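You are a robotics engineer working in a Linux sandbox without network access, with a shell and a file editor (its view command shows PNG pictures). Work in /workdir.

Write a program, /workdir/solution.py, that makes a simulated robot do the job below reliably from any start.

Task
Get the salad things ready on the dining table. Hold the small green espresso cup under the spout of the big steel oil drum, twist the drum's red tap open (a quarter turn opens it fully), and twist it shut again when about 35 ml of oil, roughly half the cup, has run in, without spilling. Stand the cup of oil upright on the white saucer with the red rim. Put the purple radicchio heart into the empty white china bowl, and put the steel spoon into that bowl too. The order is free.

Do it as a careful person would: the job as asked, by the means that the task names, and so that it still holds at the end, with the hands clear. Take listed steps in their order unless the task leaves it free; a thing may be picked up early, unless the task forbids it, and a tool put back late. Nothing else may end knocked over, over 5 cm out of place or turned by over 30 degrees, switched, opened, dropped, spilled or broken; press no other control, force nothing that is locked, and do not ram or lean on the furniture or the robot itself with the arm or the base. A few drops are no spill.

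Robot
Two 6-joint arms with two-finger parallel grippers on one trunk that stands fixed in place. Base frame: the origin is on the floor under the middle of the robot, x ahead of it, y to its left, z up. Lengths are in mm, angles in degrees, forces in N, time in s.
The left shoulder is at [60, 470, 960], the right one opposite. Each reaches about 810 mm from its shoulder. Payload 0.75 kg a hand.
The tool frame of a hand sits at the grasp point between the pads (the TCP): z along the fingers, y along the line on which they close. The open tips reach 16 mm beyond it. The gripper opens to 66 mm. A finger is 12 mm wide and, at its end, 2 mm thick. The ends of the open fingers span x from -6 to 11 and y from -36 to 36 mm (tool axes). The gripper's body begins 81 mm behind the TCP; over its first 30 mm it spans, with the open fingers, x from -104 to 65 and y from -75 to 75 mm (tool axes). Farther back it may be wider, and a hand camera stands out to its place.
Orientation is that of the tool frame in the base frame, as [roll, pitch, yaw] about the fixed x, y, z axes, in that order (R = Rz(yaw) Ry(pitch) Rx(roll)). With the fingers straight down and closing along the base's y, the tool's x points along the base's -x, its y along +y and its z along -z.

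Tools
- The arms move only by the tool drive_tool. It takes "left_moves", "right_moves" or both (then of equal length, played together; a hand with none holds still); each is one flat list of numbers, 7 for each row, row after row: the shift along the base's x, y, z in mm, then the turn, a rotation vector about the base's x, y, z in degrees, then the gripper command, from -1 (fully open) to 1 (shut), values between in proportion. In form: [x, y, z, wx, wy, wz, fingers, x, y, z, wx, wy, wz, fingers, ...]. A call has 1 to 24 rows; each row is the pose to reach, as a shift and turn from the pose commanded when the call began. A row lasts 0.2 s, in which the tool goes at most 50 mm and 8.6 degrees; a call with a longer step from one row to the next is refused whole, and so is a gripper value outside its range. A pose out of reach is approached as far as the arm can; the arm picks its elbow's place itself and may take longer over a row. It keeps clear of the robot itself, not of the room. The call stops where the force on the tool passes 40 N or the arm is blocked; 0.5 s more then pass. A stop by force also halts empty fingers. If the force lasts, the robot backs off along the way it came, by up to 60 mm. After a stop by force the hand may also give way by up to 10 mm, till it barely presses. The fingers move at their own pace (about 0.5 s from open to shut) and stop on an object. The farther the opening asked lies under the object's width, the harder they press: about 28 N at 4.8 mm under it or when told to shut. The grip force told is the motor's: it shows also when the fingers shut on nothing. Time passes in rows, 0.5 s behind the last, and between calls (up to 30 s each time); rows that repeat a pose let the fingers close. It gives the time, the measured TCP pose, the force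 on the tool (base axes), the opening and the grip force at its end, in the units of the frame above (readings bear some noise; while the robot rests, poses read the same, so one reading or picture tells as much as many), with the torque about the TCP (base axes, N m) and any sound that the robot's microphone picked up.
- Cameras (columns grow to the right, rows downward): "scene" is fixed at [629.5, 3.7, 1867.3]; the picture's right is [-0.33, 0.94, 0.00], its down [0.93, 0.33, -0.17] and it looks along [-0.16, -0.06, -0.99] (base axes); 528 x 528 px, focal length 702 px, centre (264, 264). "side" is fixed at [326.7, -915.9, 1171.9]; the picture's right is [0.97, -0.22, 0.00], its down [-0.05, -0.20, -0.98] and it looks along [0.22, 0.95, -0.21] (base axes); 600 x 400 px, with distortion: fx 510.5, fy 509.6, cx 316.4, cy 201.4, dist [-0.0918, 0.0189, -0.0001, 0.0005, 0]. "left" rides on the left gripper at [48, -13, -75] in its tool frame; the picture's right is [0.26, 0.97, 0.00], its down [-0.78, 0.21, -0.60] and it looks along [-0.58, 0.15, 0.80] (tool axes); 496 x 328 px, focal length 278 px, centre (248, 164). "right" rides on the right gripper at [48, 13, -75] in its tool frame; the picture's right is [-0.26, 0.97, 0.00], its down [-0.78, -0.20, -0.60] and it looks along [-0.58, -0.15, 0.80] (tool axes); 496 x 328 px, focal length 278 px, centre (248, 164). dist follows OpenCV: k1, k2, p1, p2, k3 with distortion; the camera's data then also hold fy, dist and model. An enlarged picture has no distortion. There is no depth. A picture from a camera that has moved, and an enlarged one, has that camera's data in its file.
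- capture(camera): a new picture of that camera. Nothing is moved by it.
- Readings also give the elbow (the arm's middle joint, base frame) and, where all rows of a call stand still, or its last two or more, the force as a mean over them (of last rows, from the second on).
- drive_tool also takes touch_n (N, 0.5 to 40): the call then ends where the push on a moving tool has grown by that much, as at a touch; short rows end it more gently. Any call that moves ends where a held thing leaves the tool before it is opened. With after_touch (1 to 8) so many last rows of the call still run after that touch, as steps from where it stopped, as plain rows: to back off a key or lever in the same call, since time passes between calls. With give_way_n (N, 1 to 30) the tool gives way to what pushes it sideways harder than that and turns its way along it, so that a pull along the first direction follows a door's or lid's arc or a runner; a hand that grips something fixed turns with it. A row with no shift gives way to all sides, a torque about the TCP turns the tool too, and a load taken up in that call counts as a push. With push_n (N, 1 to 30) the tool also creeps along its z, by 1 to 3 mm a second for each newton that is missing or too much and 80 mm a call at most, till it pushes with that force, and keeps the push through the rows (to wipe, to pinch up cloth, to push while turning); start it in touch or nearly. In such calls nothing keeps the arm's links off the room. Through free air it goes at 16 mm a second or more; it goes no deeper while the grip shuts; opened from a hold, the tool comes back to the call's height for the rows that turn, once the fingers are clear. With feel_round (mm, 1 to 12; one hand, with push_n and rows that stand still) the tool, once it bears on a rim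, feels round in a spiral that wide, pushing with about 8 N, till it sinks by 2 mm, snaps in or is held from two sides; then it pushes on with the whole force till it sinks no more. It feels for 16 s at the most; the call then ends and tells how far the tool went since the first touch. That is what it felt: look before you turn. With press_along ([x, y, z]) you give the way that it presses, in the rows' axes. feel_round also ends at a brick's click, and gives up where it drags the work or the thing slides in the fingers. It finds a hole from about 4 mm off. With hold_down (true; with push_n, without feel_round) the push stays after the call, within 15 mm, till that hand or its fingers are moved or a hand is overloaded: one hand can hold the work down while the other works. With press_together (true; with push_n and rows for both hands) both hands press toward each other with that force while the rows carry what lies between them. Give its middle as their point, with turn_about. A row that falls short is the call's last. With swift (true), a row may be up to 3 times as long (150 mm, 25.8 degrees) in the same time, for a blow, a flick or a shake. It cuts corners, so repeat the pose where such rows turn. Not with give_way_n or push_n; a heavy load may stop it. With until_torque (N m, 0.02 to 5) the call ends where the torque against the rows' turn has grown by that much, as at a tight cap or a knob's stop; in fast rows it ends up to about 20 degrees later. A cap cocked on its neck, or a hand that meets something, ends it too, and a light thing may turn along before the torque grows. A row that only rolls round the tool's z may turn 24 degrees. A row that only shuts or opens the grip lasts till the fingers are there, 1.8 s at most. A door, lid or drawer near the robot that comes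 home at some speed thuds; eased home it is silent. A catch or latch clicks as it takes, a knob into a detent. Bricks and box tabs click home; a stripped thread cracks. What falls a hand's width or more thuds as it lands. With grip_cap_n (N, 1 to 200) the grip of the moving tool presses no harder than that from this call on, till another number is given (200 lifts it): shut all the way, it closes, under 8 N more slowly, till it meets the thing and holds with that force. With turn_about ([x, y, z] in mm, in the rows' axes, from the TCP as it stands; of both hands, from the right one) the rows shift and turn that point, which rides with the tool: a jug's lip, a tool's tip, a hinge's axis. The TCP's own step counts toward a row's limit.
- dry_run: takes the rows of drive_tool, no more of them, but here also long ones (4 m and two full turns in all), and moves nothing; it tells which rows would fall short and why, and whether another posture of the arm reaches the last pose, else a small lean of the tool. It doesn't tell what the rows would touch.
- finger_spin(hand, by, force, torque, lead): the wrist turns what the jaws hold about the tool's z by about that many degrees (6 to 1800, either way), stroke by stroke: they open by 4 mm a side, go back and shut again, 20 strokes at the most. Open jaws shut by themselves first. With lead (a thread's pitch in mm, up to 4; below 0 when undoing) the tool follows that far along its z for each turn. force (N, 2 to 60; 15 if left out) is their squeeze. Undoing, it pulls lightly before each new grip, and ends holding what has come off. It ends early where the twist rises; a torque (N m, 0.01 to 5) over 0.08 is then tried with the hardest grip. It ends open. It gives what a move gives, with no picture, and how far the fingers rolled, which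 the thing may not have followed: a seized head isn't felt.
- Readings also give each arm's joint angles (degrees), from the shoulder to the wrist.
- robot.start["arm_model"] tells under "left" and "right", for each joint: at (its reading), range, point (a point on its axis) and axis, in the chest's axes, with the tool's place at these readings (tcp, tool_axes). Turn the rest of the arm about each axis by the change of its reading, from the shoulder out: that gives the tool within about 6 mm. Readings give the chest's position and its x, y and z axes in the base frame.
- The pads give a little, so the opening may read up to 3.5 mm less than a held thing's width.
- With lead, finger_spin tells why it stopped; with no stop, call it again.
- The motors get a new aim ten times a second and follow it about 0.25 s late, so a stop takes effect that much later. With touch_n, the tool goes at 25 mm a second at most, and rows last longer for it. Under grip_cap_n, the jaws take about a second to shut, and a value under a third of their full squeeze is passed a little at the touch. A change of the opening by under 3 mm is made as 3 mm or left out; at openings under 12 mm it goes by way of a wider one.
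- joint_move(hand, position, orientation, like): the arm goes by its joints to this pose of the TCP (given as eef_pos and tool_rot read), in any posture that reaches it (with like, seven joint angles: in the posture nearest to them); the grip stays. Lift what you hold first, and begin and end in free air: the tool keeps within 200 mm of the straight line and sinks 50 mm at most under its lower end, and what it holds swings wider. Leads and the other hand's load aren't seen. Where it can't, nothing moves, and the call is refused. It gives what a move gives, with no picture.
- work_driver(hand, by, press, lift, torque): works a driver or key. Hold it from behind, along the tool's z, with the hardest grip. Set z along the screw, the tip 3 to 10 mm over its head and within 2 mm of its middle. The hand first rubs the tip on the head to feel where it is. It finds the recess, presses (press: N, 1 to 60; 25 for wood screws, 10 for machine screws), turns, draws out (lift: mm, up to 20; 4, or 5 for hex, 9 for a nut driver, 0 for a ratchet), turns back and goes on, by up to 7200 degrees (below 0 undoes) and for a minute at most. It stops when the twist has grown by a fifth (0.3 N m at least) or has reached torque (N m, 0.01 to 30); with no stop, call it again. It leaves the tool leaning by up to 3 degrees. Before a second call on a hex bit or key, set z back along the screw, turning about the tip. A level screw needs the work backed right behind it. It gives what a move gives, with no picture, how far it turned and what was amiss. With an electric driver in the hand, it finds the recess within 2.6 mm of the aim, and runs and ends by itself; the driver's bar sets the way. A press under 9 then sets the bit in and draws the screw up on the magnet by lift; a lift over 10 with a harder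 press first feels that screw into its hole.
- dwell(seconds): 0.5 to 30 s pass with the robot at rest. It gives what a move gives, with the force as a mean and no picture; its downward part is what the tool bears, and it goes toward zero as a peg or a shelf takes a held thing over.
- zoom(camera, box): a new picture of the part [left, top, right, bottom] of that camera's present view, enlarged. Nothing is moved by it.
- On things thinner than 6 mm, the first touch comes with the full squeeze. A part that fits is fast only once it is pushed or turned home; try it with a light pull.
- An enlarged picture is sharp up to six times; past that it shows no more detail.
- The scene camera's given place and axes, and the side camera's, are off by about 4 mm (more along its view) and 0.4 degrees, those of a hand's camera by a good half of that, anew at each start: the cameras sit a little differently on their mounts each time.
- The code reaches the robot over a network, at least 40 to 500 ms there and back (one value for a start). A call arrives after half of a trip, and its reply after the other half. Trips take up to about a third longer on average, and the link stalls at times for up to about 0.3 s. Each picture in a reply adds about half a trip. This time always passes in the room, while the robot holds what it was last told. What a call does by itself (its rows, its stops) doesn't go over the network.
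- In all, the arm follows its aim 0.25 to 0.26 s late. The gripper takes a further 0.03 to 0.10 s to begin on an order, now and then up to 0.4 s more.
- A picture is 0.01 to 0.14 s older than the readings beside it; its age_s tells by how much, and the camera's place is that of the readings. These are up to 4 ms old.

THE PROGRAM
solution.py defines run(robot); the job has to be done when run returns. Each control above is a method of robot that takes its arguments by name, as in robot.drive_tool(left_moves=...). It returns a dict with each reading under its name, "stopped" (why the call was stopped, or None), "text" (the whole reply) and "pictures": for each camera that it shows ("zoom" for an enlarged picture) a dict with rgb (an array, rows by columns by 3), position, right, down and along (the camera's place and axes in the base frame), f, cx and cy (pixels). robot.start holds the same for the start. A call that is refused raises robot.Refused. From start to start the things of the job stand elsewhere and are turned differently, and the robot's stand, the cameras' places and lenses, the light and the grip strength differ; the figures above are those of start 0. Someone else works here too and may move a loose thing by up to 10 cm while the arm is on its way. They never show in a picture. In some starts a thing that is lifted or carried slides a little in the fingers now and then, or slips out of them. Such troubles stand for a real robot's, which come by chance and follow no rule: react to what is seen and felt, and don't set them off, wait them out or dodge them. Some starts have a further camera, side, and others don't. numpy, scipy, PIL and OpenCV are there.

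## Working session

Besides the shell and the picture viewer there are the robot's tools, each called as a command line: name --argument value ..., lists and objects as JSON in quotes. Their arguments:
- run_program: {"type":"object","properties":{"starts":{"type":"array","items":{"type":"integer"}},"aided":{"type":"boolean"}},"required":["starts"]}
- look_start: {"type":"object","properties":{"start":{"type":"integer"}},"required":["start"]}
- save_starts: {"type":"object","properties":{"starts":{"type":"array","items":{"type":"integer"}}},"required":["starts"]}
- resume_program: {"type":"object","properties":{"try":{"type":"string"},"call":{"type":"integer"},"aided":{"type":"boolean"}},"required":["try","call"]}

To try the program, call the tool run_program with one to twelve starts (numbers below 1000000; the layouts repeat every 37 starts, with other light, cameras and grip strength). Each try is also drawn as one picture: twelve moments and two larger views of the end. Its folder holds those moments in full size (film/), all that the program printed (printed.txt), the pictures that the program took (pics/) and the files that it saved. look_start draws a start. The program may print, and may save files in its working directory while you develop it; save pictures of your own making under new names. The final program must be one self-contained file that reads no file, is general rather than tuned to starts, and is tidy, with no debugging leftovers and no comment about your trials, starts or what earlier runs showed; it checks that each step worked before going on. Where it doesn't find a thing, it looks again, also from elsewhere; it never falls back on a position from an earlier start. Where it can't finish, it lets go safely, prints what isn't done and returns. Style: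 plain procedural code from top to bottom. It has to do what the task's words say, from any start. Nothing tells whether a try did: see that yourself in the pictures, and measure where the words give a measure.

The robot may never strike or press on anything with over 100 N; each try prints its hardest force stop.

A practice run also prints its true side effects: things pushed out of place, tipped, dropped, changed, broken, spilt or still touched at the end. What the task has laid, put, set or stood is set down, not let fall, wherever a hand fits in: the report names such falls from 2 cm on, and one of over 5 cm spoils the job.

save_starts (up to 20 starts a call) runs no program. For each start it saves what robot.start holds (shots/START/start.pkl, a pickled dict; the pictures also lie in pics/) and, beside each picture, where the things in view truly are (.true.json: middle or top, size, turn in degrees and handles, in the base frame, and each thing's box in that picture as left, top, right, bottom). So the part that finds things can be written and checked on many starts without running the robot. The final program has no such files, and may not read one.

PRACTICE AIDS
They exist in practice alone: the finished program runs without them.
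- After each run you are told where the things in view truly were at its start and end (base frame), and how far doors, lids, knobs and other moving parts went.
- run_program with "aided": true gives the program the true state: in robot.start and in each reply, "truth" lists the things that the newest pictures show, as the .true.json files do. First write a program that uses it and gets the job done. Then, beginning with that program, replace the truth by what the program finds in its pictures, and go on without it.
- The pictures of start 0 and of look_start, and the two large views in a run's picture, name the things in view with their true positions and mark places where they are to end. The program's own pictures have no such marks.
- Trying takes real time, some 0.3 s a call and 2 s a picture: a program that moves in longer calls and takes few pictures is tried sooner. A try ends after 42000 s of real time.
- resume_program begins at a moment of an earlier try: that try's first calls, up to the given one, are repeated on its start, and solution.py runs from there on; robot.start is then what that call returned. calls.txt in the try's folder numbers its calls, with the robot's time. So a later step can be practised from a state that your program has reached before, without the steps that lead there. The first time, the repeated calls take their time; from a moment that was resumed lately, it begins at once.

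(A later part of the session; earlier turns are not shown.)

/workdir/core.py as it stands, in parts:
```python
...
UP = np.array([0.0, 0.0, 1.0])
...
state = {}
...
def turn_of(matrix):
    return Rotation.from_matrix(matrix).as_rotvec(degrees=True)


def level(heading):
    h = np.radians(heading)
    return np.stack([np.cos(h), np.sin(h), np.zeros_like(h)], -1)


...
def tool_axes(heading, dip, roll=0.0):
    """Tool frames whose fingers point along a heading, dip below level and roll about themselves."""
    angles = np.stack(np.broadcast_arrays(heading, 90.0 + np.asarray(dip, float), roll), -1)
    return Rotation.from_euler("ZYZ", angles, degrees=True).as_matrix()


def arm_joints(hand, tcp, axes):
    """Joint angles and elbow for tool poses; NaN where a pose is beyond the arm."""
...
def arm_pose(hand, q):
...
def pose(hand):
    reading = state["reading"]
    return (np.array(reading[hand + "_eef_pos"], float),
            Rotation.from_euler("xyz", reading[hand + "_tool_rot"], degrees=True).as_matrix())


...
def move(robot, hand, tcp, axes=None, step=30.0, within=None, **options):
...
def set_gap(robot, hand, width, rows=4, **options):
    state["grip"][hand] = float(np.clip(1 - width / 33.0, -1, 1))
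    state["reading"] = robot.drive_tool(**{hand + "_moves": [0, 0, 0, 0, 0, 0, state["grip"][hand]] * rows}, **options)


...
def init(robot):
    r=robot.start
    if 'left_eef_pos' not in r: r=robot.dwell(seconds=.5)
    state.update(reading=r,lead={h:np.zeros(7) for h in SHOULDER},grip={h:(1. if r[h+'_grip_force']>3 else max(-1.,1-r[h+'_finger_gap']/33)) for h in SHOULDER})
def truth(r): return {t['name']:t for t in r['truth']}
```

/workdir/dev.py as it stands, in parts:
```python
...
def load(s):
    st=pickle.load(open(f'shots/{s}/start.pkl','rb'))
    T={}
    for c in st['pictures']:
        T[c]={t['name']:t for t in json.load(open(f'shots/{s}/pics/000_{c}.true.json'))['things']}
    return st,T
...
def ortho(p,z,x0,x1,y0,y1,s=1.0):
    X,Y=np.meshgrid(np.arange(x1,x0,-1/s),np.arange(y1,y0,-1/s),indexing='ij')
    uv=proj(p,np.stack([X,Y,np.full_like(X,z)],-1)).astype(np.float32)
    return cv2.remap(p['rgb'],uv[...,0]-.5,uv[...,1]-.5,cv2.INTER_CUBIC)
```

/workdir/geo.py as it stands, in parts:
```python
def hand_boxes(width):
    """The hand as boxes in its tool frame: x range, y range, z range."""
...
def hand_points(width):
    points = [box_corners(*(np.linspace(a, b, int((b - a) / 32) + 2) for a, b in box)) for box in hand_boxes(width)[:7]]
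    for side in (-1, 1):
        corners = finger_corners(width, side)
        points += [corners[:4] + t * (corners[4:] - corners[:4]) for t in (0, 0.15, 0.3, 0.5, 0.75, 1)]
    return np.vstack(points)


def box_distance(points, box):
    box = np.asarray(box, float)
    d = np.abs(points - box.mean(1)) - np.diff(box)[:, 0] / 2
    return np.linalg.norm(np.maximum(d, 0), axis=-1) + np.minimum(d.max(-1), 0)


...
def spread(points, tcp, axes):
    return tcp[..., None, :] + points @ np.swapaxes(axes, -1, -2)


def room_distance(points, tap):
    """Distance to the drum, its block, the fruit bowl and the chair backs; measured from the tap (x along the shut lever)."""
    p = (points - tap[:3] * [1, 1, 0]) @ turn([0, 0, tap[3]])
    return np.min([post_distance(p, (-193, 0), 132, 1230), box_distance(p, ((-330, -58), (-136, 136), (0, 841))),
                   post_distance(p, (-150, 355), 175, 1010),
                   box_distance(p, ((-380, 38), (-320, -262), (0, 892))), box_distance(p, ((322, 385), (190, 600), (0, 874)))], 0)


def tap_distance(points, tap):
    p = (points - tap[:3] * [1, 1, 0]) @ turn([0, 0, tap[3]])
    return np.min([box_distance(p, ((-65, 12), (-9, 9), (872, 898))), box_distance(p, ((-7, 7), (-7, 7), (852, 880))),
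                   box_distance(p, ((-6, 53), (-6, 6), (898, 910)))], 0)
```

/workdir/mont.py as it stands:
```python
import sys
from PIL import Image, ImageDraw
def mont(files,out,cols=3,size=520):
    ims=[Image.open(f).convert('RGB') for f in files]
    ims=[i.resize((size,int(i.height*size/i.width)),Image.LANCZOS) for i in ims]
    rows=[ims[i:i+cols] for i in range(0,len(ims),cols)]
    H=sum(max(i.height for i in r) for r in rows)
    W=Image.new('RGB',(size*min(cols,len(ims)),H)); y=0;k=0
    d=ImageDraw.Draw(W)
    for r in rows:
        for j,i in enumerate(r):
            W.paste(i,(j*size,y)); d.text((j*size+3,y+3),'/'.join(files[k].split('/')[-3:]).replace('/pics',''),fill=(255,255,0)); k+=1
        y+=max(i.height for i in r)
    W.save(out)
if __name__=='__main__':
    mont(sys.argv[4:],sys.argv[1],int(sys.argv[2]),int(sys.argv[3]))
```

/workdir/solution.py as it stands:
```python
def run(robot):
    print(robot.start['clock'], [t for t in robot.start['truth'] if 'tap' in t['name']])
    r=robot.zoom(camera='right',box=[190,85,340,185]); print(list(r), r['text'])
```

resume_program --try "runs/008_start1" --call 85 --aided true

```text
start 1: the program ran to its end; ended at 128 s after 1 calls; force stops 0; side effects: spilled 3 ml, which were soaked up; oil drum tap is still touched; picture: runs/012_start1/film.png
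truly, at the start (base frame, mm): espresso cup middle [460.0, 134.0, 816.0], turned 135.0 degrees; saucer middle [354.0, 48.0, 797.0], turned 89.0 degrees; radicchio heart middle [658.0, -35.0, 816.0], turned 135.0 degrees; china bowl middle [700.0, -219.0, 829.0], turned 135.0 degrees; spoon middle [515.0, -81.0, 799.0], turned -72.0 degrees; oil tap middle [592.0, 54.0, 904.0], turned to 0.0 degrees (shut 0.0, open 90.0)
truly, at the end (base frame, mm): espresso cup middle [602.0, 77.0, 817.0], turned 139.0 degrees; saucer middle [354.0, 48.0, 797.0], turned 89.0 degrees; radicchio heart middle [658.0, -35.0, 816.0], turned 135.0 degrees; china bowl middle [700.0, -219.0, 829.0], turned 135.0 degrees; spoon middle [515.0, -81.0, 799.0], turned -72.0 degrees; oil tap middle [595.0, 52.0, 904.0], turned to 7.8 degrees (shut 0.0, open 90.0); board game box middle [743.0, 205.0, 816.0], turned 135.0 degrees; oil drum middle [718.0, 181.0, 1032.0], turned -45.0 degrees; peach middle [905.0, -31.0, 918.0], turned 40.0 degrees; peach middle [899.0, -109.0, 915.0], turned -85.0 degrees; peach middle [933.0, -76.0, 968.0], turned -130.0 degrees; peach middle [973.0, 1.0, 917.0], turned 27.0 degrees; peach middle [964.0, -76.0, 901.0], turned -94.0 degrees; oil drum lid middle [743.0, 206.0, 1214.0], turned -45.0 degrees; terracotta bowl middle [965.0, -74.0, 902.0], turned 147.0 degrees; wooden riser middle [965.0, -74.0, 824.0], turned 135.0 degrees
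truly, parts that move: oil tap turns from 0 (shut) to 90 (open) degrees: 0 at the start, 0 to 7.8 on the way, 7.8 at the end
126.9 [{'name': 'oil tap', 'centre': [594.0, 52.0, 904.0], 'handles': [[587.0, 43.0, 904.0]], 'moves': 'turns', 'axis': [0.0, 0.0, 1.0], 'pivot': [609.0, 71.0, 902.0], 'now': 6.9, 'shut_open': [0.0, 90.0]}]
['stopped', 'text', '3.28 times; it has an f, cx and cy of its own', 'truth', 'pictures'] 3.28 times; it has an f, cx and cy of its own
```

```bash
cd /workdir && cat > e6.py <<'EOF'
VIEWS={}
def run(robot):
    init(robot); state['grip']['right']=1-30/33
    u=level(225.); v=level(135.)
    now=truth(robot.start)['oil tap']['now']; t0=robot.start['clock']
    back=44
    if now<3:
        rr=robot.drive_tool(right_moves=[*(-v*18),0,0,0,state['grip']['right']]); back=56
    T=4 if now<3 else 14
    while True:
        robot.zoom(camera='right',box=[190,85,340,185])
        if now>3: robot.zoom(camera='left',box=[100,0,350,167])
        rr=robot.dwell(seconds=.5 if now<3 else 2); print(rr['clock'],truth(rr)['oil tap']['now'],rr['text'][-100:] if 'sound' in rr['text'] else '')
        if rr['clock']-t0>T: break
    d=v*back
    rr=state['reading']=robot.drive_tool(right_moves=[float(a) for i in (1,2,3) for a in (*(d*i/3),0,0,0,state['grip']['right'])])
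    print(rr['clock'],'F',rr['right_force'],truth(rr).get('oil tap'))
    rr=state['reading']=robot.drive_tool(right_moves=[*(-v*14),0,0,0,state['grip']['right']])
    set_gap(robot,'right',66)
    P,R=pose('right')
    move(robot,'right',P+u*10+[0,0,25]-v*25,step=10)
    r=robot.zoom(camera='right',box=[130,70,340,210]); print(truth(r).get('oil tap'))
    robot.zoom(camera='side',box=[250,150,450,300]); robot.capture(camera='left')
EOF
cat core.py vis.py e6.py > solution.py
```

```text
(no output)
```

resume_program --try "runs/008_start1" --call 85 --aided true

```text
start 1: the program ran to its end; ended at 154 s after 19 calls; force stops 0; side effects: spilled 20 ml, which were soaked up; picture: runs/013_start1/film.png
truly, at the start (base frame, mm): espresso cup middle [460.0, 134.0, 816.0], turned 135.0 degrees; saucer middle [354.0, 48.0, 797.0], turned 89.0 degrees; radicchio heart middle [658.0, -35.0, 816.0], turned 135.0 degrees; china bowl middle [700.0, -219.0, 829.0], turned 135.0 degrees; spoon middle [515.0, -81.0, 799.0], turned -72.0 degrees; oil tap middle [592.0, 54.0, 904.0], turned to 0.0 degrees (shut 0.0, open 90.0)
truly, at the end (base frame, mm): espresso cup middle [602.0, 77.0, 817.0], turned 139.0 degrees; saucer middle [354.0, 48.0, 797.0], turned 89.0 degrees; radicchio heart middle [658.0, -35.0, 816.0], turned 135.0 degrees; china bowl middle [700.0, -219.0, 829.0], turned 135.0 degrees; spoon middle [515.0, -81.0, 799.0], turned -72.0 degrees; oil tap middle [590.0, 55.0, 904.0], turned to 0.0 degrees (shut 0.0, open 90.0); board game box middle [742.0, 205.0, 816.0], turned 135.0 degrees; oil drum middle [717.0, 180.0, 1032.0], turned -45.0 degrees; peach middle [905.0, -31.0, 918.0], turned 40.0 degrees; peach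 middle [899.0, -109.0, 915.0], turned -85.0 degrees; peach middle [933.0, -76.0, 968.0], turned -130.0 degrees; oil drum lid middle [741.0, 205.0, 1214.0], turned -45.0 degrees; peach middle [973.0, 1.0, 917.0], turned 27.0 degrees; peach middle [964.0, -76.0, 901.0], turned -94.0 degrees; terracotta bowl middle [965.0, -74.0, 902.0], turned 147.0 degrees; wooden riser middle [965.0, -74.0, 824.0], turned 135.0 degrees
truly, parts that move: oil tap turns from 0 (shut) to 90 (open) degrees: 0 at the start, 0 to 11.4 on the way, 0 at the end
131.3 8.2 
135.7 8.8 
140.0 9.0 
144.3 11.4 
145.9 F [11.6, 2.8, -6.0] {'name': 'oil tap', 'centre': [589.0, 55.0, 904.0], 'handles': [[581.0, 47.0, 904.0]], 'moves': 'turns', 'axis': [0.0, 0.0, 1.0], 'pivot': [606.0, 71.0, 902.0], 'now': -0.0, 'shut_open': [0.0, 90.0]}
t=151.5 move right err [0.7 0.5 1.7] [0.2 0.4 0. ] F [15.2, 9.1, -9.4] q [  43.3   44.6    0.    68.4 -148.1    5.1  -30. ]
{'name': 'oil tap', 'centre': [590.0, 55.0, 904.0], 'handles': [[582.0, 47.0, 904.0]], 'moves': 'turns', 'axis': [0.0, 0.0, 1.0], 'pivot': [606.0, 71.0, 902.0], 'now': 0.0, 'shut_open': [0.0, 90.0]}
```

resume_program --try "runs/008_start1" --call 83 --aided true

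```text
start 1: the program ran to its end; ended at 140 s after 12 calls; force stops 0; side effects: none; picture: runs/014_start1/film.png
truly, at the start (base frame, mm): espresso cup middle [460.0, 134.0, 816.0], turned 135.0 degrees; saucer middle [354.0, 48.0, 797.0], turned 89.0 degrees; radicchio heart middle [658.0, -35.0, 816.0], turned 135.0 degrees; china bowl middle [700.0, -219.0, 829.0], turned 135.0 degrees; spoon middle [515.0, -81.0, 799.0], turned -72.0 degrees; oil tap middle [592.0, 54.0, 904.0], turned to 0.0 degrees (shut 0.0, open 90.0)
truly, at the end (base frame, mm): espresso cup middle [602.0, 77.0, 816.0], turned 139.0 degrees; saucer middle [354.0, 48.0, 797.0], turned 89.0 degrees; radicchio heart middle [658.0, -35.0, 816.0], turned 135.0 degrees; china bowl middle [700.0, -219.0, 829.0], turned 135.0 degrees; spoon middle [515.0, -81.0, 799.0], turned -72.0 degrees; oil tap middle [592.0, 54.0, 904.0], turned to 0.0 degrees (shut 0.0, open 90.0); board game box middle [743.0, 205.0, 816.0], turned 135.0 degrees; oil drum middle [718.0, 181.0, 1032.0], turned -45.0 degrees; peach middle [905.0, -31.0, 918.0], turned 40.0 degrees; peach middle [899.0, -109.0, 915.0], turned -85.0 degrees; peach middle [933.0, -76.0, 968.0], turned -130.0 degrees; oil drum lid middle [742.0, 206.0, 1214.0], turned -45.0 degrees; peach middle [973.0, 1.0, 917.0], turned 27.0 degrees; peach middle [964.0, -76.0, 901.0], turned -94.0 degrees; terracotta bowl middle [965.0, -74.0, 902.0], turned 147.0 degrees; wooden riser middle [965.0, -74.0, 824.0], turned 135.0 degrees
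truly, parts that move: oil tap turns from 0 (shut) to 90 (open) degrees: 0 at the start, 0 to 35.8 on the way, 0 at the end
128.4 35.7 
130.5 35.8 
132.1 F [14.4, 4.3, -10.4] {'name': 'oil tap', 'centre': [591.0, 56.0, 905.0], 'handles': [[583.0, 47.0, 905.0]], 'moves': 'turns', 'axis': [0.0, 0.0, 1.0], 'pivot': [608.0, 72.0, 902.0], 'now': -0.0, 'shut_open': [0.0, 90.0]}
t=137.6 move right err [0.8 1.9 8.2] [ 0.7 -0.4  0.2] F [15.9, 10.9, -8.9] q [  43.1   44.6    0.    68.4 -149.3    5.3  -28.9]
{'name': 'oil tap', 'centre': [592.0, 54.0, 904.0], 'handles': [[584.0, 46.0, 904.0]], 'moves': 'turns', 'axis': [0.0, 0.0, 1.0], 'pivot': [608.0, 71.0, 902.0], 'now': 0.0, 'shut_open': [0.0, 90.0]}
```

```bash
cd /workdir && python mont.py /tmp/m.png 4 360 $(ls runs/013_start1/pics/*zoom.png | tail -10 | sed -n '1,2p;5,6p;7,10p') $(ls runs/014_start1/pics/*zoom.png | tail -4); tail -14 runs/014_start1/calls.txt
```

```text
82 123.5 s zoom
83 125.0 s drive_tool
84 126.2 s drive_tool
85 126.6 s zoom
86 128.4 s dwell
87 128.8 s zoom
88 130.5 s dwell
89 132.1 s drive_tool
90 133.2 s drive_tool
91 135.2 s drive_tool
92 137.6 s drive_tool
93 138.1 s zoom
94 138.8 s zoom
95 139.5 s capture
```

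View /tmp/m.png

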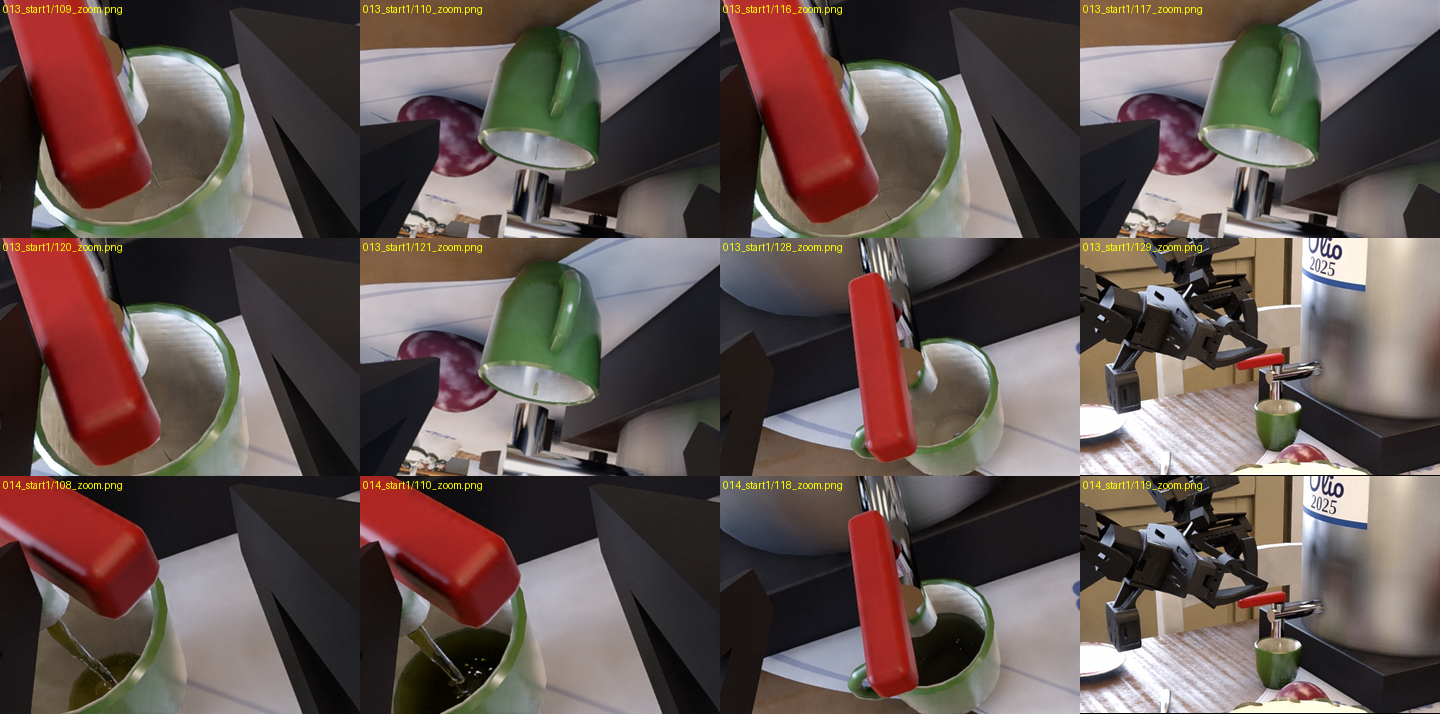

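```bash
cd /workdir
cat > e6.py <<'EOF'
VIEWS={}
def run(robot):
    init(robot); state['grip']['right']=1-30/33
    u=level(225.); v=level(135.); g=state['grip']['right']
    robot.zoom(camera='right',box=[190,85,340,185])
    rr=robot.drive_tool(right_moves=[*(v*30),0,0,0,g]); print(rr['clock'],truth(rr)['oil tap']['now'])
    for k in range(6):
        if truth(rr)['oil tap']['now']<13: break
        rr=robot.drive_tool(right_moves=[*(v*3),0,0,0,g]); print(rr['clock'],truth(rr)['oil tap']['now'])
    robot.zoom(camera='right',box=[190,85,340,185])
    for k in range(3):
        rr=robot.dwell(seconds=3); print(rr['clock'],truth(rr)['oil tap']['now'])
        robot.zoom(camera='right',box=[190,85,340,185])
    rr=state['reading']=robot.drive_tool(right_moves=[*(v*14),0,0,0,g])
    print(rr['clock'],'F',rr['right_force'],truth(rr).get('oil tap'))
    rr=state['reading']=robot.drive_tool(right_moves=[*(-v*14),0,0,0,g])
    set_gap(robot,'right',66)
    P,R=pose('right')
    move(robot,'right',P+u*10+[0,0,25]-v*25,step=10)
    r=robot.zoom(camera='right',box=[130,70,340,210]); print(truth(r).get('oil tap'))
    r=robot.capture(camera='left'); print(list(r))
EOF
cat core.py vis.py e6.py > solution.py
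```

```text
(no output)
```

resume_program --try "runs/008_start1" --call 89 --aided true

```text
start 1: the program ran to its end; ended at 157 s after 16 calls; force stops 0; side effects: spilled 6 ml, which were soaked up; picture: runs/015_start1/film.png
truly, at the start (base frame, mm): espresso cup middle [460.0, 134.0, 816.0], turned 135.0 degrees; saucer middle [354.0, 48.0, 797.0], turned 89.0 degrees; radicchio heart middle [658.0, -35.0, 816.0], turned 135.0 degrees; china bowl middle [700.0, -219.0, 829.0], turned 135.0 degrees; spoon middle [515.0, -81.0, 799.0], turned -72.0 degrees; oil tap middle [592.0, 54.0, 904.0], turned to 0.0 degrees (shut 0.0, open 90.0)
truly, at the end (base frame, mm): espresso cup middle [602.0, 77.0, 816.0], turned 139.0 degrees; saucer middle [354.0, 48.0, 797.0], turned 89.0 degrees; radicchio heart middle [658.0, -35.0, 816.0], turned 135.0 degrees; china bowl middle [700.0, -219.0, 829.0], turned 135.0 degrees; spoon middle [515.0, -81.0, 799.0], turned -72.0 degrees; oil tap middle [592.0, 55.0, 904.0], turned to 0.0 degrees (shut 0.0, open 90.0); board game box middle [743.0, 205.0, 816.0], turned 135.0 degrees; oil drum middle [718.0, 181.0, 1032.0], turned -45.0 degrees; peach middle [905.0, -31.0, 918.0], turned 40.0 degrees; peach middle [899.0, -109.0, 915.0], turned -85.0 degrees; peach middle [933.0, -76.0, 968.0], turned -130.0 degrees; oil drum lid middle [743.0, 206.0, 1214.0], turned -45.0 degrees; peach middle [973.0, 1.0, 917.0], turned 27.0 degrees; peach middle [964.0, -76.0, 901.0], turned -94.0 degrees; terracotta bowl middle [965.0, -74.0, 902.0], turned 147.0 degrees; wooden riser middle [965.0, -74.0, 824.0], turned 135.0 degrees
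truly, parts that move: oil tap turns from 0 (shut) to 90 (open) degrees: 0 at the start, 0 to 23.4 on the way, 0 at the end
132.5 19.7
133.6 12.3
138.3 10.5
142.9 10.2
147.6 9.9
149.5 F [-1.7, -4.6, -0.3] {'name': 'oil tap', 'centre': [591.0, 55.0, 904.0], 'handles': [[583.0, 47.0, 904.0]], 'moves': 'turns', 'axis': [0.0, 0.0, 1.0], 'pivot': [608.0, 72.0, 902.0], 'now': -0.0, 'shut_open': [0.0, 90.0]}
t=155.2 move right err [ 1.6 -0.4  0.2] [-0.   0.5 -0. ] F [15.0, 9.8, -9.4] q [  42.8   44.9    0.    67.9 -151.3    4.6  -27.1]
{'name': 'oil tap', 'centre': [592.0, 55.0, 904.0], 'handles': [[584.0, 46.0, 904.0]], 'moves': 'turns', 'axis': [0.0, 0.0, 1.0], 'pivot': [608.0, 71.0, 902.0], 'now': 0.0, 'shut_open': [0.0, 90.0]}
['stopped', 'text', 'taken', 'truth', 'pictures']
```

```bash
cd /workdir
python - <<'EOF'
from dev import *
st,T=load(0)
for j in st['arm_model']['left']['joints'] if 'joints' in st['arm_model']['left'] else st['arm_model']['left']: print(j)
EOF
cat > e7.py <<'EOF'
def jm(robot,hand,q):
    tcp,axes=arm_pose(hand,np.array(q,float))
    r=state['reading']=robot.joint_move(hand=hand, position=tcp.tolist(), like=list(map(float,q)),orientation=Rotation.from_matrix(axes).as_euler("xyz", degrees=True).tolist())
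    print('jm',q,'->',r['clock'],r[hand+'_joint angles']); state['cmd']=(tcp,axes)
def go(robot,hand,q0,q1,n):
    rows=[]
    c=state['cmd']
    for t in np.arange(1,n+1)/n:
        tcp,axes=arm_pose(hand,np.array(q0)+t*(np.array(q1)-q0)); rows+=[*(tcp-c[0]),*turn_of(axes@c[1].T),-1]
    t0=state['reading']['clock']
    r=state['reading']=robot.drive_tool(**{hand+'_moves':[float(a) for a in rows]}); state['cmd']=(tcp,axes)
    print('go',q1,'->',round(r['clock']-t0,1),r[hand+'_joint angles'],'err',pose(hand)[0]-tcp,turn_of(pose(hand)[1]@axes.T),r['stopped'])
def run(robot):
    init(robot); h='left'
    Q=[[50,10,0,100,0,-25,0],[45,12,0,100,0,-25,0],[45,12,0,95,20,-12,-20],[45,12,0,95,0,-12,0],[45,12,0,95,0,-4,0],[45,12,0,95,0,0,0],[48,12,0,95,0,0,0],[48,12,0,95,0,4,0],[48,12,0,95,0,15,0],[48,12,0,95,0,-15,0],[48,12,0,95,30,-5,-30],[48,12,0,95,30,5,-30],[48,12,0,95,30,-15,-30]]
    jm(robot,h,Q[0])
    for a,b in zip(Q,Q[1:]): go(robot,h,a,b,8)
    Q=[[48,12,0,95,0,-20,120],[48,12,0,95,0,-20,170],[48,12,0,95,0,-20,190],[48,12,0,95,0,-20,220]]
    jm(robot,h,Q[0])
    for a,b in zip(Q,Q[1:]): go(robot,h,a,b,10)
EOF
cat core.py vis.py e7.py > solution.py
```

```text
at
range
point
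axis
slides
tcp
tool_axes
```

run_program --starts '[1]' --aided true

```text
start 1: the program ran to its end; ended at 45 s after 17 calls; force stops 0; side effects: none; picture: runs/016_start1/film.png
truly, at the start (base frame, mm): espresso cup middle [460.0, 134.0, 816.0], turned 135.0 degrees; saucer middle [354.0, 48.0, 797.0], turned 89.0 degrees; radicchio heart middle [658.0, -35.0, 816.0], turned 135.0 degrees; china bowl middle [700.0, -219.0, 829.0], turned 135.0 degrees; spoon middle [515.0, -81.0, 799.0], turned -72.0 degrees; oil tap middle [592.0, 54.0, 904.0], turned to 0.0 degrees (shut 0.0, open 90.0)
truly, at the end (base frame, mm): espresso cup middle [460.0, 134.0, 816.0], turned 135.0 degrees; saucer middle [354.0, 48.0, 797.0], turned 89.0 degrees; radicchio heart middle [658.0, -35.0, 816.0], turned 135.0 degrees; china bowl middle [700.0, -219.0, 829.0], turned 135.0 degrees; spoon middle [515.0, -81.0, 799.0], turned -72.0 degrees; oil tap middle [592.0, 54.0, 904.0], turned to 0.0 degrees (shut 0.0, open 90.0); oil drum lid middle [743.0, 206.0, 1214.0], turned -45.0 degrees; oil drum middle [718.0, 181.0, 1032.0], turned -45.0 degrees
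truly, parts that move: oil tap turns from 0 (shut) to 90 (open) degrees: 0 at the start, 0 to 0 on the way, 0 at the end
jm [50, 10, 0, 100, 0, -25, 0] -> 3.4 [50.1, 12.2, 0.0, 100.0, -0.3, -24.3, 0.3]
go [45, 12, 0, 100, 0, -25, 0] -> 2.5 [45.1, 12.4, 0.0, 100.2, 0.0, -24.8, 0.1] err [-0.2 -1.9 -6.5] [ 0.4  0.6 -0.2] None
go [45, 12, 0, 95, 20, -12, -20] -> 2.6 [45.0, 12.4, 0.0, 95.8, 18.9, -11.9, -19.0] err [ -0.8  -0.3 -11.9] [ 0.9  0.8 -0.3] None
go [45, 12, 0, 95, 0, -12, 0] -> 2.6 [45.0, 12.5, 0.0, 95.5, -0.4, -11.6, 0.4] err [  0.2  -0.6 -10.7] [ 0.9  1.  -0.1] None
go [45, 12, 0, 95, 0, -4, 0] -> 2.6 [45.0, 12.6, 0.0, 95.4, -3.2, -4.2, 3.2] err [ 0.1 -0.9 -8.1] [ 0.3  0.5 -0.2] None
go [45, 12, 0, 95, 0, 0, 0] -> 2.6 [45.1, 12.6, 0.0, 95.4, -7.5, 0.0, 7.4] err [-0.6 -1.  -9.5] [ 0.7  0.6 -0.1] None
go [48, 12, 0, 95, 0, 0, 0] -> 2.6 [47.8, 12.6, 0.0, 95.4, -8.0, 0.1, 7.9] err [  1.7   1.4 -10.1] [0.8 0.7 0.2] None
go [48, 12, 0, 95, 0, 4, 0] -> 2.6 [48.0, 12.6, 0.0, 95.3, -1.7, 4.1, 1.4] err [ 0.2 -0.2 -9.1] [ 0.9  0.5 -0. ] None
go [48, 12, 0, 95, 0, 15, 0] -> 2.7 [48.0, 12.6, 0.0, 95.3, -0.3, 14.7, 0.4] err [ 0.5  0.  -8.2] [0.4 0.5 0.1] None
go [48, 12, 0, 95, 0, -15, 0] -> 2.6 [47.8, 12.7, 0.0, 95.6, -0.2, -14.2, 0.0] err [  2.    0.6 -14.5] [1.5 1.2 0.1] None
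go [48, 12, 0, 95, 30, -5, -30] -> 2.6 [48.0, 12.7, 0.0, 95.5, 30.6, -4.9, -30.8] err [  0.8  -0.3 -11.2] [1.  0.8 0. ] None
go [48, 12, 0, 95, 30, 5, -30] -> 2.6 [47.9, 12.7, 0.0, 95.5, 33.6, 5.0, -33.5] err [ -0.1  -0.5 -10.6] [ 0.6  0.8 -0.1] None
go [48, 12, 0, 95, 30, -15, -30] -> 2.6 [47.9, 12.7, 0.0, 95.6, 29.5, -14.4, -29.6] err [  0.5  -0.8 -13.6] [ 1.1  1.1 -0.3] None
jm [48, 12, 0, 95, 0, -20, 120] -> 37.7 [47.9, 12.7, 0.0, 95.6, 0.1, -19.6, 120.0]
go [48, 12, 0, 95, 0, -20, 170] -> 2.9 [48.0, 12.7, 0.0, 95.5, -0.8, -19.9, 170.5] err [  0.4  -1.8 -12.5] [ 1.2  0.7 -0.3] None
go [48, 12, 0, 95, 0, -20, 190] -> 2.6 [48.9, 12.7, 0.0, 95.5, 6.1, -19.7, 175.7] err [ -0.1  -2.8 -13.3] [ 7.  -5.1  1.5] None
go [48, 12, 0, 95, 0, -20, 220] -> 1.5 [49.4, 12.7, 0.0, 95.2, 9.8, -19.3, 174.9] err [ -1.2  -3.9 -13.3] [ 25.7 -24.8   3. ] None
```

```bash
cd /workdir
python - <<'EOF'
from dev import *
st,T=load(0)
print(st['arm_model']['left']['range'],st['arm_model']['right']['range'])
EOF
cat > t3.py <<'EOF'
exec(open('core.py').read()); exec(open('vis.py').read()); exec(open('geo.py').read())
import itertools
u=level(225.);v=level(135.)
def fork(tap,delta,theta,g,side,depth=18):
    """TCP so that the finger on `side` (+1 left) touches the lever at theta"""
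    f=level(45.+delta); l=level(135.+delta)
    d=level(225.+theta); n=level(135.+theta)
    tip=tap[:3]+d*53
    c=[tip+side*6*n, tip-d*depth+side*6*n]
    lat=max(side*(p@l) for p in c)*side-side*g/2
    fw=tip@f+depth-15
    return f*fw+l*lat+UP*tap[2]
for piv in ([608.5,71],[679,71],[608,142],[643,106]):
    tap=np.array([*piv,904,225.]); print('== tap',piv)
    RC=[]
    for dh,dip,g in itertools.product((0,5,10,15,20,25),(10,15,20,25,30),(22,)):
        R=tool_axes(45.+dh,dip+0.,180.)
        P=np.array([fork(tap,dh,0,g,-1)+v*2,fork(tap,dh,0,g,1),fork(tap,dh,36,g,1)])+[0,0,3]
        Rr=tool_axes(45.+dh,dip-5.,180.)
        q=arm_joints('right',P+[0,0,14]-u*10,np.array([Rr]*3))[0]
        if np.isnan(q).any() or q[:,1].max()>69 or q[:,3].min()<20: continue
        RC.append((dh,dip,g,P,R,q))
    print([(c[0],c[1],c[5][:,1].max().round()) for c in RC])
    out=[]
    for h,dip,z,back,cu,cv in itertools.product((-45,-40,-35,-30),(28,32,36,40,45),(826,),(2,),(0,5),(0,5)):
        R=tool_axes(h+0.,dip+0.); P=np.array([*piv,z+2.])-level(h+0.)*back+u*cu+v*cv
        q=arm_joints('left',P,R)[0]
        if np.isnan(q).any() or q[1]>68: continue
        pts=spread(hand_points(53),P,R)
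        env=room_distance(pts,tap).min(); tp=tap_distance(pts,tap).min(); tb=(pts[:,2]-790)[:-48].min()
        for dh,dr,g,PR,RR,qr in RC:
            rp=(spread(hand_points(g),PR,np.array([RR]*3)).reshape(-1,3)-P)@R
            d=min(box_distance(rp,b).min() for b in hand_boxes(53))
            lp=(pts[None]-PR[:,None])@RR
            d=min(d,min(box_distance(lp,b).min() for b in hand_boxes(g)))
            out.append([min(d,env,tb+2),d,env,tp,tb,h,dip,cu,cv,dh,dr])
    out=np.array(out); out=out[np.argsort(-out[:,0]-.01*out[:,1])]
    print('score d env tap table | h dip cu cv | dh dr')
    for dip in (28,32,36,40,45): print(out[(out[:,6]==dip)][:1].round(), out[(out[:,6]==dip)&(out[:,9]<=10)][:1].round())
EOF
python t3.py
```

```text
[[-175.0, 175.0], [-104.0, 70.0], [0.0, 0.0], [2.0, 178.0], [-175.0, 175.0], [-105.0, 126.0], [-175.0, 175.0]] [[-175.0, 175.0], [-104.0, 70.0], [0.0, 0.0], [2.0, 178.0], [-175.0, 175.0], [-105.0, 126.0], [-175.0, 175.0]]
== tap [608.5, 71]
[(0, 10, np.float64(55.0)), (0, 15, np.float64(54.0)), (0, 20, np.float64(53.0)), (0, 25, np.float64(52.0)), (0, 30, np.float64(52.0)), (5, 10, np.float64(55.0)), (5, 15, np.float64(54.0)), (5, 20, np.float64(53.0)), (5, 25, np.float64(53.0)), (5, 30, np.float64(53.0)), (10, 10, np.float64(56.0)), (10, 15, np.float64(55.0)), (10, 20, np.float64(54.0)), (10, 25, np.float64(54.0)), (10, 30, np.float64(54.0)), (15, 10, np.float64(58.0)), (15, 15, np.float64(56.0)), (15, 20, np.float64(55.0)), (15, 25, np.float64(55.0)), (15, 30, np.float64(55.0)), (20, 10, np.float64(60.0)), (20, 15, np.float64(58.0)), (20, 20, np.float64(57.0)), (20, 25, np.float64(57.0)), (20, 30, np.float64(58.0)), (25, 10, np.float64(62.0)), (25, 15, np.float64(61.0)), (25, 20, np.float64(60.0)), (25, 25, np.float64(60.0)), (25, 30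, np.float64(61.0))]
score d env tap table | h dip cu cv | dh dr
[[ 10.  18.  10.  19.  14. -30.  28.   5.   5.  25.  20.]] [[ 10.  14.  10.  19.  14. -30.  28.   5.   5.  10.  30.]]
[[ 10.  16.  10.  19.  21. -30.  32.   5.   5.  25.  25.]] [[  9.   9.  10.  19.  21. -30.  32.   5.   5.  10.  25.]]
[[ 12.  13.  12.  18.  28. -30.  36.   5.   5.  25.  30.]] [[  8.  10.   8.  16.  28. -35.  36.   5.   5.  10.  30.]]
[[ 11.  13.  11.  13.  34. -35.  40.   5.   5.  25.  20.]] [[  5.  11.   5.  11.  34. -40.  40.   5.   5.  10.  30.]]
[[  7.   7.   8.  10.  43. -35.  45.   5.   5.  25.  30.]] [[  3.   3.   3.   8.  43. -40.  45.   5.   5.  10.  30.]]
== tap [679, 71]
[]Traceback (most recent call last):
  File "/workdir/t3.py", line 37, in <module>
    out=np.array(out); out=out[np.argsort(-out[:,0]-.01*out[:,1])]
                                           ~~~^^^^^
IndexError: too many indices for array: array is 1-dimensional, but 2 were indexed
```

```bash
cd /workdir && python - <<'EOF'
s=open('t3.py').read()
s=s.replace('''    fw=tip@f+depth-15
''','''    fw=(tap[:3]+u*53)@f+depth-15
    if theta>delta:
        # fingertip contact
        t=(fw+15-(tap[:3]+side*6*n)@f)/(d@f); lat=(tap[:3]+side*6*n+t*d)@l-side*g/2
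''').replace("(-45,-40,-35,-30),(28,32,36,40,45),(826,),(2,),(0,5),(0,5)","(-40,-35,-30,-25),(28,32,36,40),(826,),(2,),(0,6),(7,)").replace("for dip in (28,32,36,40,45)","for dip in (28,32,36,40)").replace("c[5][:,1].max().round())","int(c[5][:,1].max().round()))").replace("(0,5,10,15,20,25),(10,15,20,25,30)","(0,5,10,15,20),(15,20,25,30,35)")
open('t3.py','w').write(s)
EOF
python t3.py
```

```text
== tap [608.5, 71]
[(0, 15, 52), (0, 20, 50), (0, 25, 50), (0, 30, 50), (0, 35, 51), (5, 15, 52), (5, 20, 51), (5, 25, 51), (5, 30, 51), (5, 35, 52), (10, 15, 54), (10, 20, 53), (10, 25, 52), (10, 30, 53), (10, 35, 54), (15, 15, 56), (15, 20, 55), (15, 25, 55), (15, 30, 55), (15, 35, 56), (20, 15, 58), (20, 20, 58), (20, 25, 57), (20, 30, 58), (20, 35, 60)]
score d env tap table | h dip cu cv | dh dr
[[ 16.  17.  19.  20.  14. -25.  28.   6.   7.  20.  35.]] [[ 11.  16.  11.  19.  14. -30.  28.   6.   7.  10.  35.]]
[[ 12.  12.  19.  20.  21. -25.  32.   6.   7.  20.  35.]] [[ 11.  11.  11.  19.  21. -30.  32.   6.   7.  10.  35.]]
[[ 13.  13.  13.  19.  28. -30.  36.   6.   7.  20.  30.]] [[  9.  12.   9.  17.  28. -35.  36.   6.   7.  10.  35.]]
[[ 12.  12.  13.  15.  34. -35.  40.   6.   7.  20.  25.]] [[  7.   7.  13.  15.  34. -35.  40.   6.   7.  10.  30.]]
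== tap [679, 71]
[(0, 15, 66), (0, 20, 66), (0, 25, 68), (5, 15, 69)]
score d env tap table | h dip cu cv | dh dr
[[  8.   8.  11.  19.  14. -30.  28.   6.   7.   5.  15.]] [[  8.   8.  11.  19.  14. -30.  28.   6.   7.   5.  15.]]
[[  5.   5.  11.  19.  21. -30.  32.   6.   7.   5.  15.]] [[  5.   5.  11.  19.  21. -30.  32.   6.   7.   5.  15.]]
[[  6.   6.   8.  15.  28. -40.  36.   6.   7.   0.  25.]] [[  6.   6.   8.  15.  28. -40.  36.   6.   7.   0.  25.]]
[[  4.   4.   7.  12.  34. -40.  40.   6.   7.   0.  25.]] [[  4.   4.   7.  12.  34. -40.  40.   6.   7.   0.  25.]]
== tap [608, 142]
[(0, 15, 65), (0, 20, 64), (0, 25, 66), (5, 15, 65), (5, 20, 65), (5, 25, 66), (10, 15, 67), (10, 20, 67)]
score d env tap table | h dip cu cv | dh dr
[[ 11.  12.  11.  19.  14. -30.  28.   6.   7.   5.  25.]] [[ 11.  12.  11.  19.  14. -30.  28.   6.   7.   5.  25.]]
[[  7.   7.  11.  19.  21. -30.  32.   6.   7.   5.  20.]] [[  7.   7.  11.  19.  21. -30.  32.   6.   7.   5.  20.]]
[[  8.  11.   8.  15.  28. -40.  36.   6.   7.  10.  20.]] [[  8.  11.   8.  15.  28. -40.  36.   6.   7.  10.  20.]]
[[  7.   8.   7.  12.  34. -40.  40.   6.   7.  10.  20.]] [[  7.   8.   7.  12.  34. -40.  40.   6.   7.  10.  20.]]
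== tap [643, 106]
[(0, 15, 64), (0, 20, 64), (0, 25, 65), (0, 30, 67), (5, 15, 66), (5, 20, 66), (5, 25, 67), (10, 15, 68), (10, 20, 69)]
score d env tap table | h dip cu cv | dh dr
[[ 11.  12.  11.  19.  14. -30.  28.   6.   7.   5.  25.]] [[ 11.  12.  11.  19.  14. -30.  28.   6.   7.   5.  25.]]
[[  7.   7.  11.  19.  21. -30.  32.   6.   7.   5.  25.]] [[  7.   7.  11.  19.  21. -30.  32.   6.   7.   5.  25.]]
[[  8.  11.   8.  15.  28. -40.  36.   6.   7.  10.  20.]] [[  8.  11.   8.  15.  28. -40.  36.   6.   7.  10.  20.]]
[[  7.   8.   7.  12.  34. -40.  40.   6.   7.  10.  20.]] [[  7.   8.   7.  12.  34. -40.  40.   6.   7.  10.  20.]]
```

```bash
cd /workdir
python - <<'EOF'
from dev import *
ims=[]
for s in (0,2,3,4,5,7,9,10,12,14,19,26):
    st,T=load(s); p=st['pictures']['scene']
    for k in ('position','right','down','along'): p[k]=np.array(p[k],float)
    o=ortho(p,800,230,880,-350,330,0.55).copy()
    cv2.putText(o,str(s),(4,16),0,.6,(255,255,0),2); ims.append(o)
Image.fromarray(np.vstack([np.hstack(ims[i:i+4]) for i in (0,4,8)])).save('/tmp/m.png')
sh=np.array([60,-470]); sl=np.array([60,470])
for s in range(27):
    st,T=load(s); t=T['scene']; p=st['pictures']['scene']
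    sp=t['spoon']; h=np.array(sp['handles'][0][:2])-sh; az=np.degrees(np.arctan2(h[1],h[0]))
    c=t['espresso cup']; ca=np.array(c['centre'][:2])-11*np.array([np.cos(np.radians(c['yaw'])),np.sin(np.radians(c['yaw']))]); d=ca-sl; azc=np.degrees(np.arctan2(d[1],d[0]))
    pv=np.array(t['oil tap']['pivot'][:2]); cu=(ca-pv)@[-.707,-.707]; cv_=(ca-pv)@[-.707,.707]
    r=t['radicchio heart']; e=np.array(r['centre'][:2])-sh
    print(s,'cam',np.round(p['position']).astype(int),int(p['f']),'| spoon r %d rel %d'%(np.hypot(*h),(sp['yaw']-az+180)%360-180),'| cup r %d rel %d uv %d %d'%(np.hypot(*d),(c['yaw']-azc+180)%360-180,cu,cv_),'| rad r %d rel %d'%(np.hypot(*e),(r['yaw']-np.degrees(np.arctan2(e[1],e[0])))%180),r['centre'][:2],'| sau',t['saucer']['centre'][:2])
EOF
```

```text
0 cam [ 630    4 1867] 701 | spoon r 610 rel 177 | cup r 463 rel -3 uv 92 206 | rad r 739 rel 98 [658.0, -35.0] | sau [497.0, 15.0]
1 cam [ 498  119 1842] 481 | spoon r 609 rel -114 | cup r 533 rel 175 uv 60 138 | rad r 739 rel 98 [658.0, -35.0] | sau [354.0, 48.0]
2 cam [ 692 -318 1790] 560 | spoon r 605 rel 162 | cup r 563 rel -177 uv 81 106 | rad r 739 rel 98 [658.0, -35.0] | sau [381.0, 4.0]
3 cam [ 603 -164 1874] 605 | spoon r 626 rel 9 | cup r 589 rel 170 uv 60 138 | rad r 731 rel 68 [672.0, -69.0] | sau [432.0, 53.0]
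4 cam [ 163  -15 1797] 725 | spoon r 602 rel 173 | cup r 533 rel 175 uv 60 138 | rad r 739 rel 98 [658.0, -35.0] | sau [494.0, 8.0]
5 cam [ 767 -122 1808] 504 | spoon r 617 rel 156 | cup r 533 rel 175 uv 60 138 | rad r 739 rel 98 [658.0, -35.0] | sau [398.0, -4.0]
6 cam [ 792  209 2142] 725 | spoon r 542 rel -15 | cup r 523 rel -179 uv 90 145 | rad r 689 rel 103 [614.0, -59.0] | sau [339.0, 36.0]
7 cam [ 603 -190 1841] 539 | spoon r 560 rel -19 | cup r 533 rel 175 uv 60 138 | rad r 739 rel 98 [658.0, -35.0] | sau [374.0, 2.0]
8 cam [ 361 -120 1854] 534 | spoon r 593 rel 153 | cup r 524 rel 173 uv 72 145 | rad r 739 rel 98 [658.0, -35.0] | sau [363.0, 17.0]
9 cam [ 534 -276 1853] 646 | spoon r 612 rel -154 | cup r 470 rel -8 uv 90 198 | rad r 739 rel 98 [658.0, -35.0] | sau [443.0, -16.0]
10 cam [ 560 -230 1823] 671 | spoon r 610 rel 5 | cup r 490 rel 168 uv 60 138 | rad r 782 rel 94 [658.0, 35.0] | sau [379.0, 65.0]
11 cam [ 677  -15 1836] 582 | spoon r 606 rel 143 | cup r 533 rel 175 uv 60 138 | rad r 739 rel 98 [658.0, -35.0] | sau [368.0, 43.0]
12 cam [ 553 -138 1861] 564 | spoon r 539 rel 94 | cup r 518 rel 169 uv 76 151 | rad r 739 rel 98 [658.0, -35.0] | sau [496.0, -3.0]
13 cam [ 638 -130 1840] 498 | spoon r 567 rel 40 | cup r 533 rel 175 uv 60 138 | rad r 739 rel 98 [658.0, -35.0] | sau [380.0, 13.0]
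14 cam [ 634 -184 1854] 548 | spoon r 605 rel -66 | cup r 600 rel 158 uv 86 73 | rad r 738 rel 95 [609.0, 24.0] | sau [385.0, 91.0]
15 cam [ 646   68 1830] 576 | spoon r 626 rel 177 | cup r 545 rel -85 uv 74 125 | rad r 739 rel 98 [658.0, -35.0] | sau [354.0, 24.0]
16 cam [ 568  -42 1854] 486 | spoon r 546 rel -40 | cup r 533 rel 175 uv 60 138 | rad r 739 rel 98 [658.0, -35.0] | sau [366.0, 43.0]
17 cam [ 434 -346 1816] 533 | spoon r 569 rel 14 | cup r 533 rel 175 uv 60 138 | rad r 739 rel 98 [658.0, -35.0] | sau [409.0, -11.0]
18 cam [ 621 -295 1821] 593 | spoon r 553 rel 0 | cup r 533 rel 175 uv 60 138 | rad r 739 rel 98 [658.0, -35.0] | sau [403.0, 4.0]
19 cam [ 296 -167 1834] 555 | spoon r 605 rel 108 | cup r 623 rel -3 uv 79 47 | rad r 739 rel 98 [658.0, -35.0] | sau [416.0, 103.0]
20 cam [ 596 -331 1817] 723 | spoon r 600 rel -172 | cup r 533 rel 175 uv 60 138 | rad r 739 rel 98 [658.0, -35.0] | sau [491.0, -4.0]
21 cam [ 654 -106 1837] 495 | spoon r 610 rel 179 | cup r 530 rel -5 uv 82 139 | rad r 739 rel 98 [658.0, -35.0] | sau [382.0, 28.0]
22 cam [ 657 -340 1807] 544 | spoon r 612 rel -171 | cup r 520 rel -7 uv 113 148 | rad r 739 rel 98 [658.0, -35.0] | sau [331.0, 37.0]
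23 cam [ 629   37 1837] 606 | spoon r 557 rel 37 | cup r 533 rel 175 uv 60 138 | rad r 739 rel 98 [658.0, -35.0] | sau [388.0, -8.0]
24 cam [ 619  -47 1848] 492 | spoon r 552 rel -5 | cup r 533 rel 175 uv 60 138 | rad r 739 rel 98 [658.0, -35.0] | sau [375.0, -4.0]
25 cam [ 551  153 1825] 511 | spoon r 600 rel -172 | cup r 533 rel 175 uv 60 138 | rad r 739 rel 98 [658.0, -35.0] | sau [443.0, -21.0]Traceback (most recent call last):
  File "<stdin>", line 14, in <module>
KeyError: 'oil tap'
```

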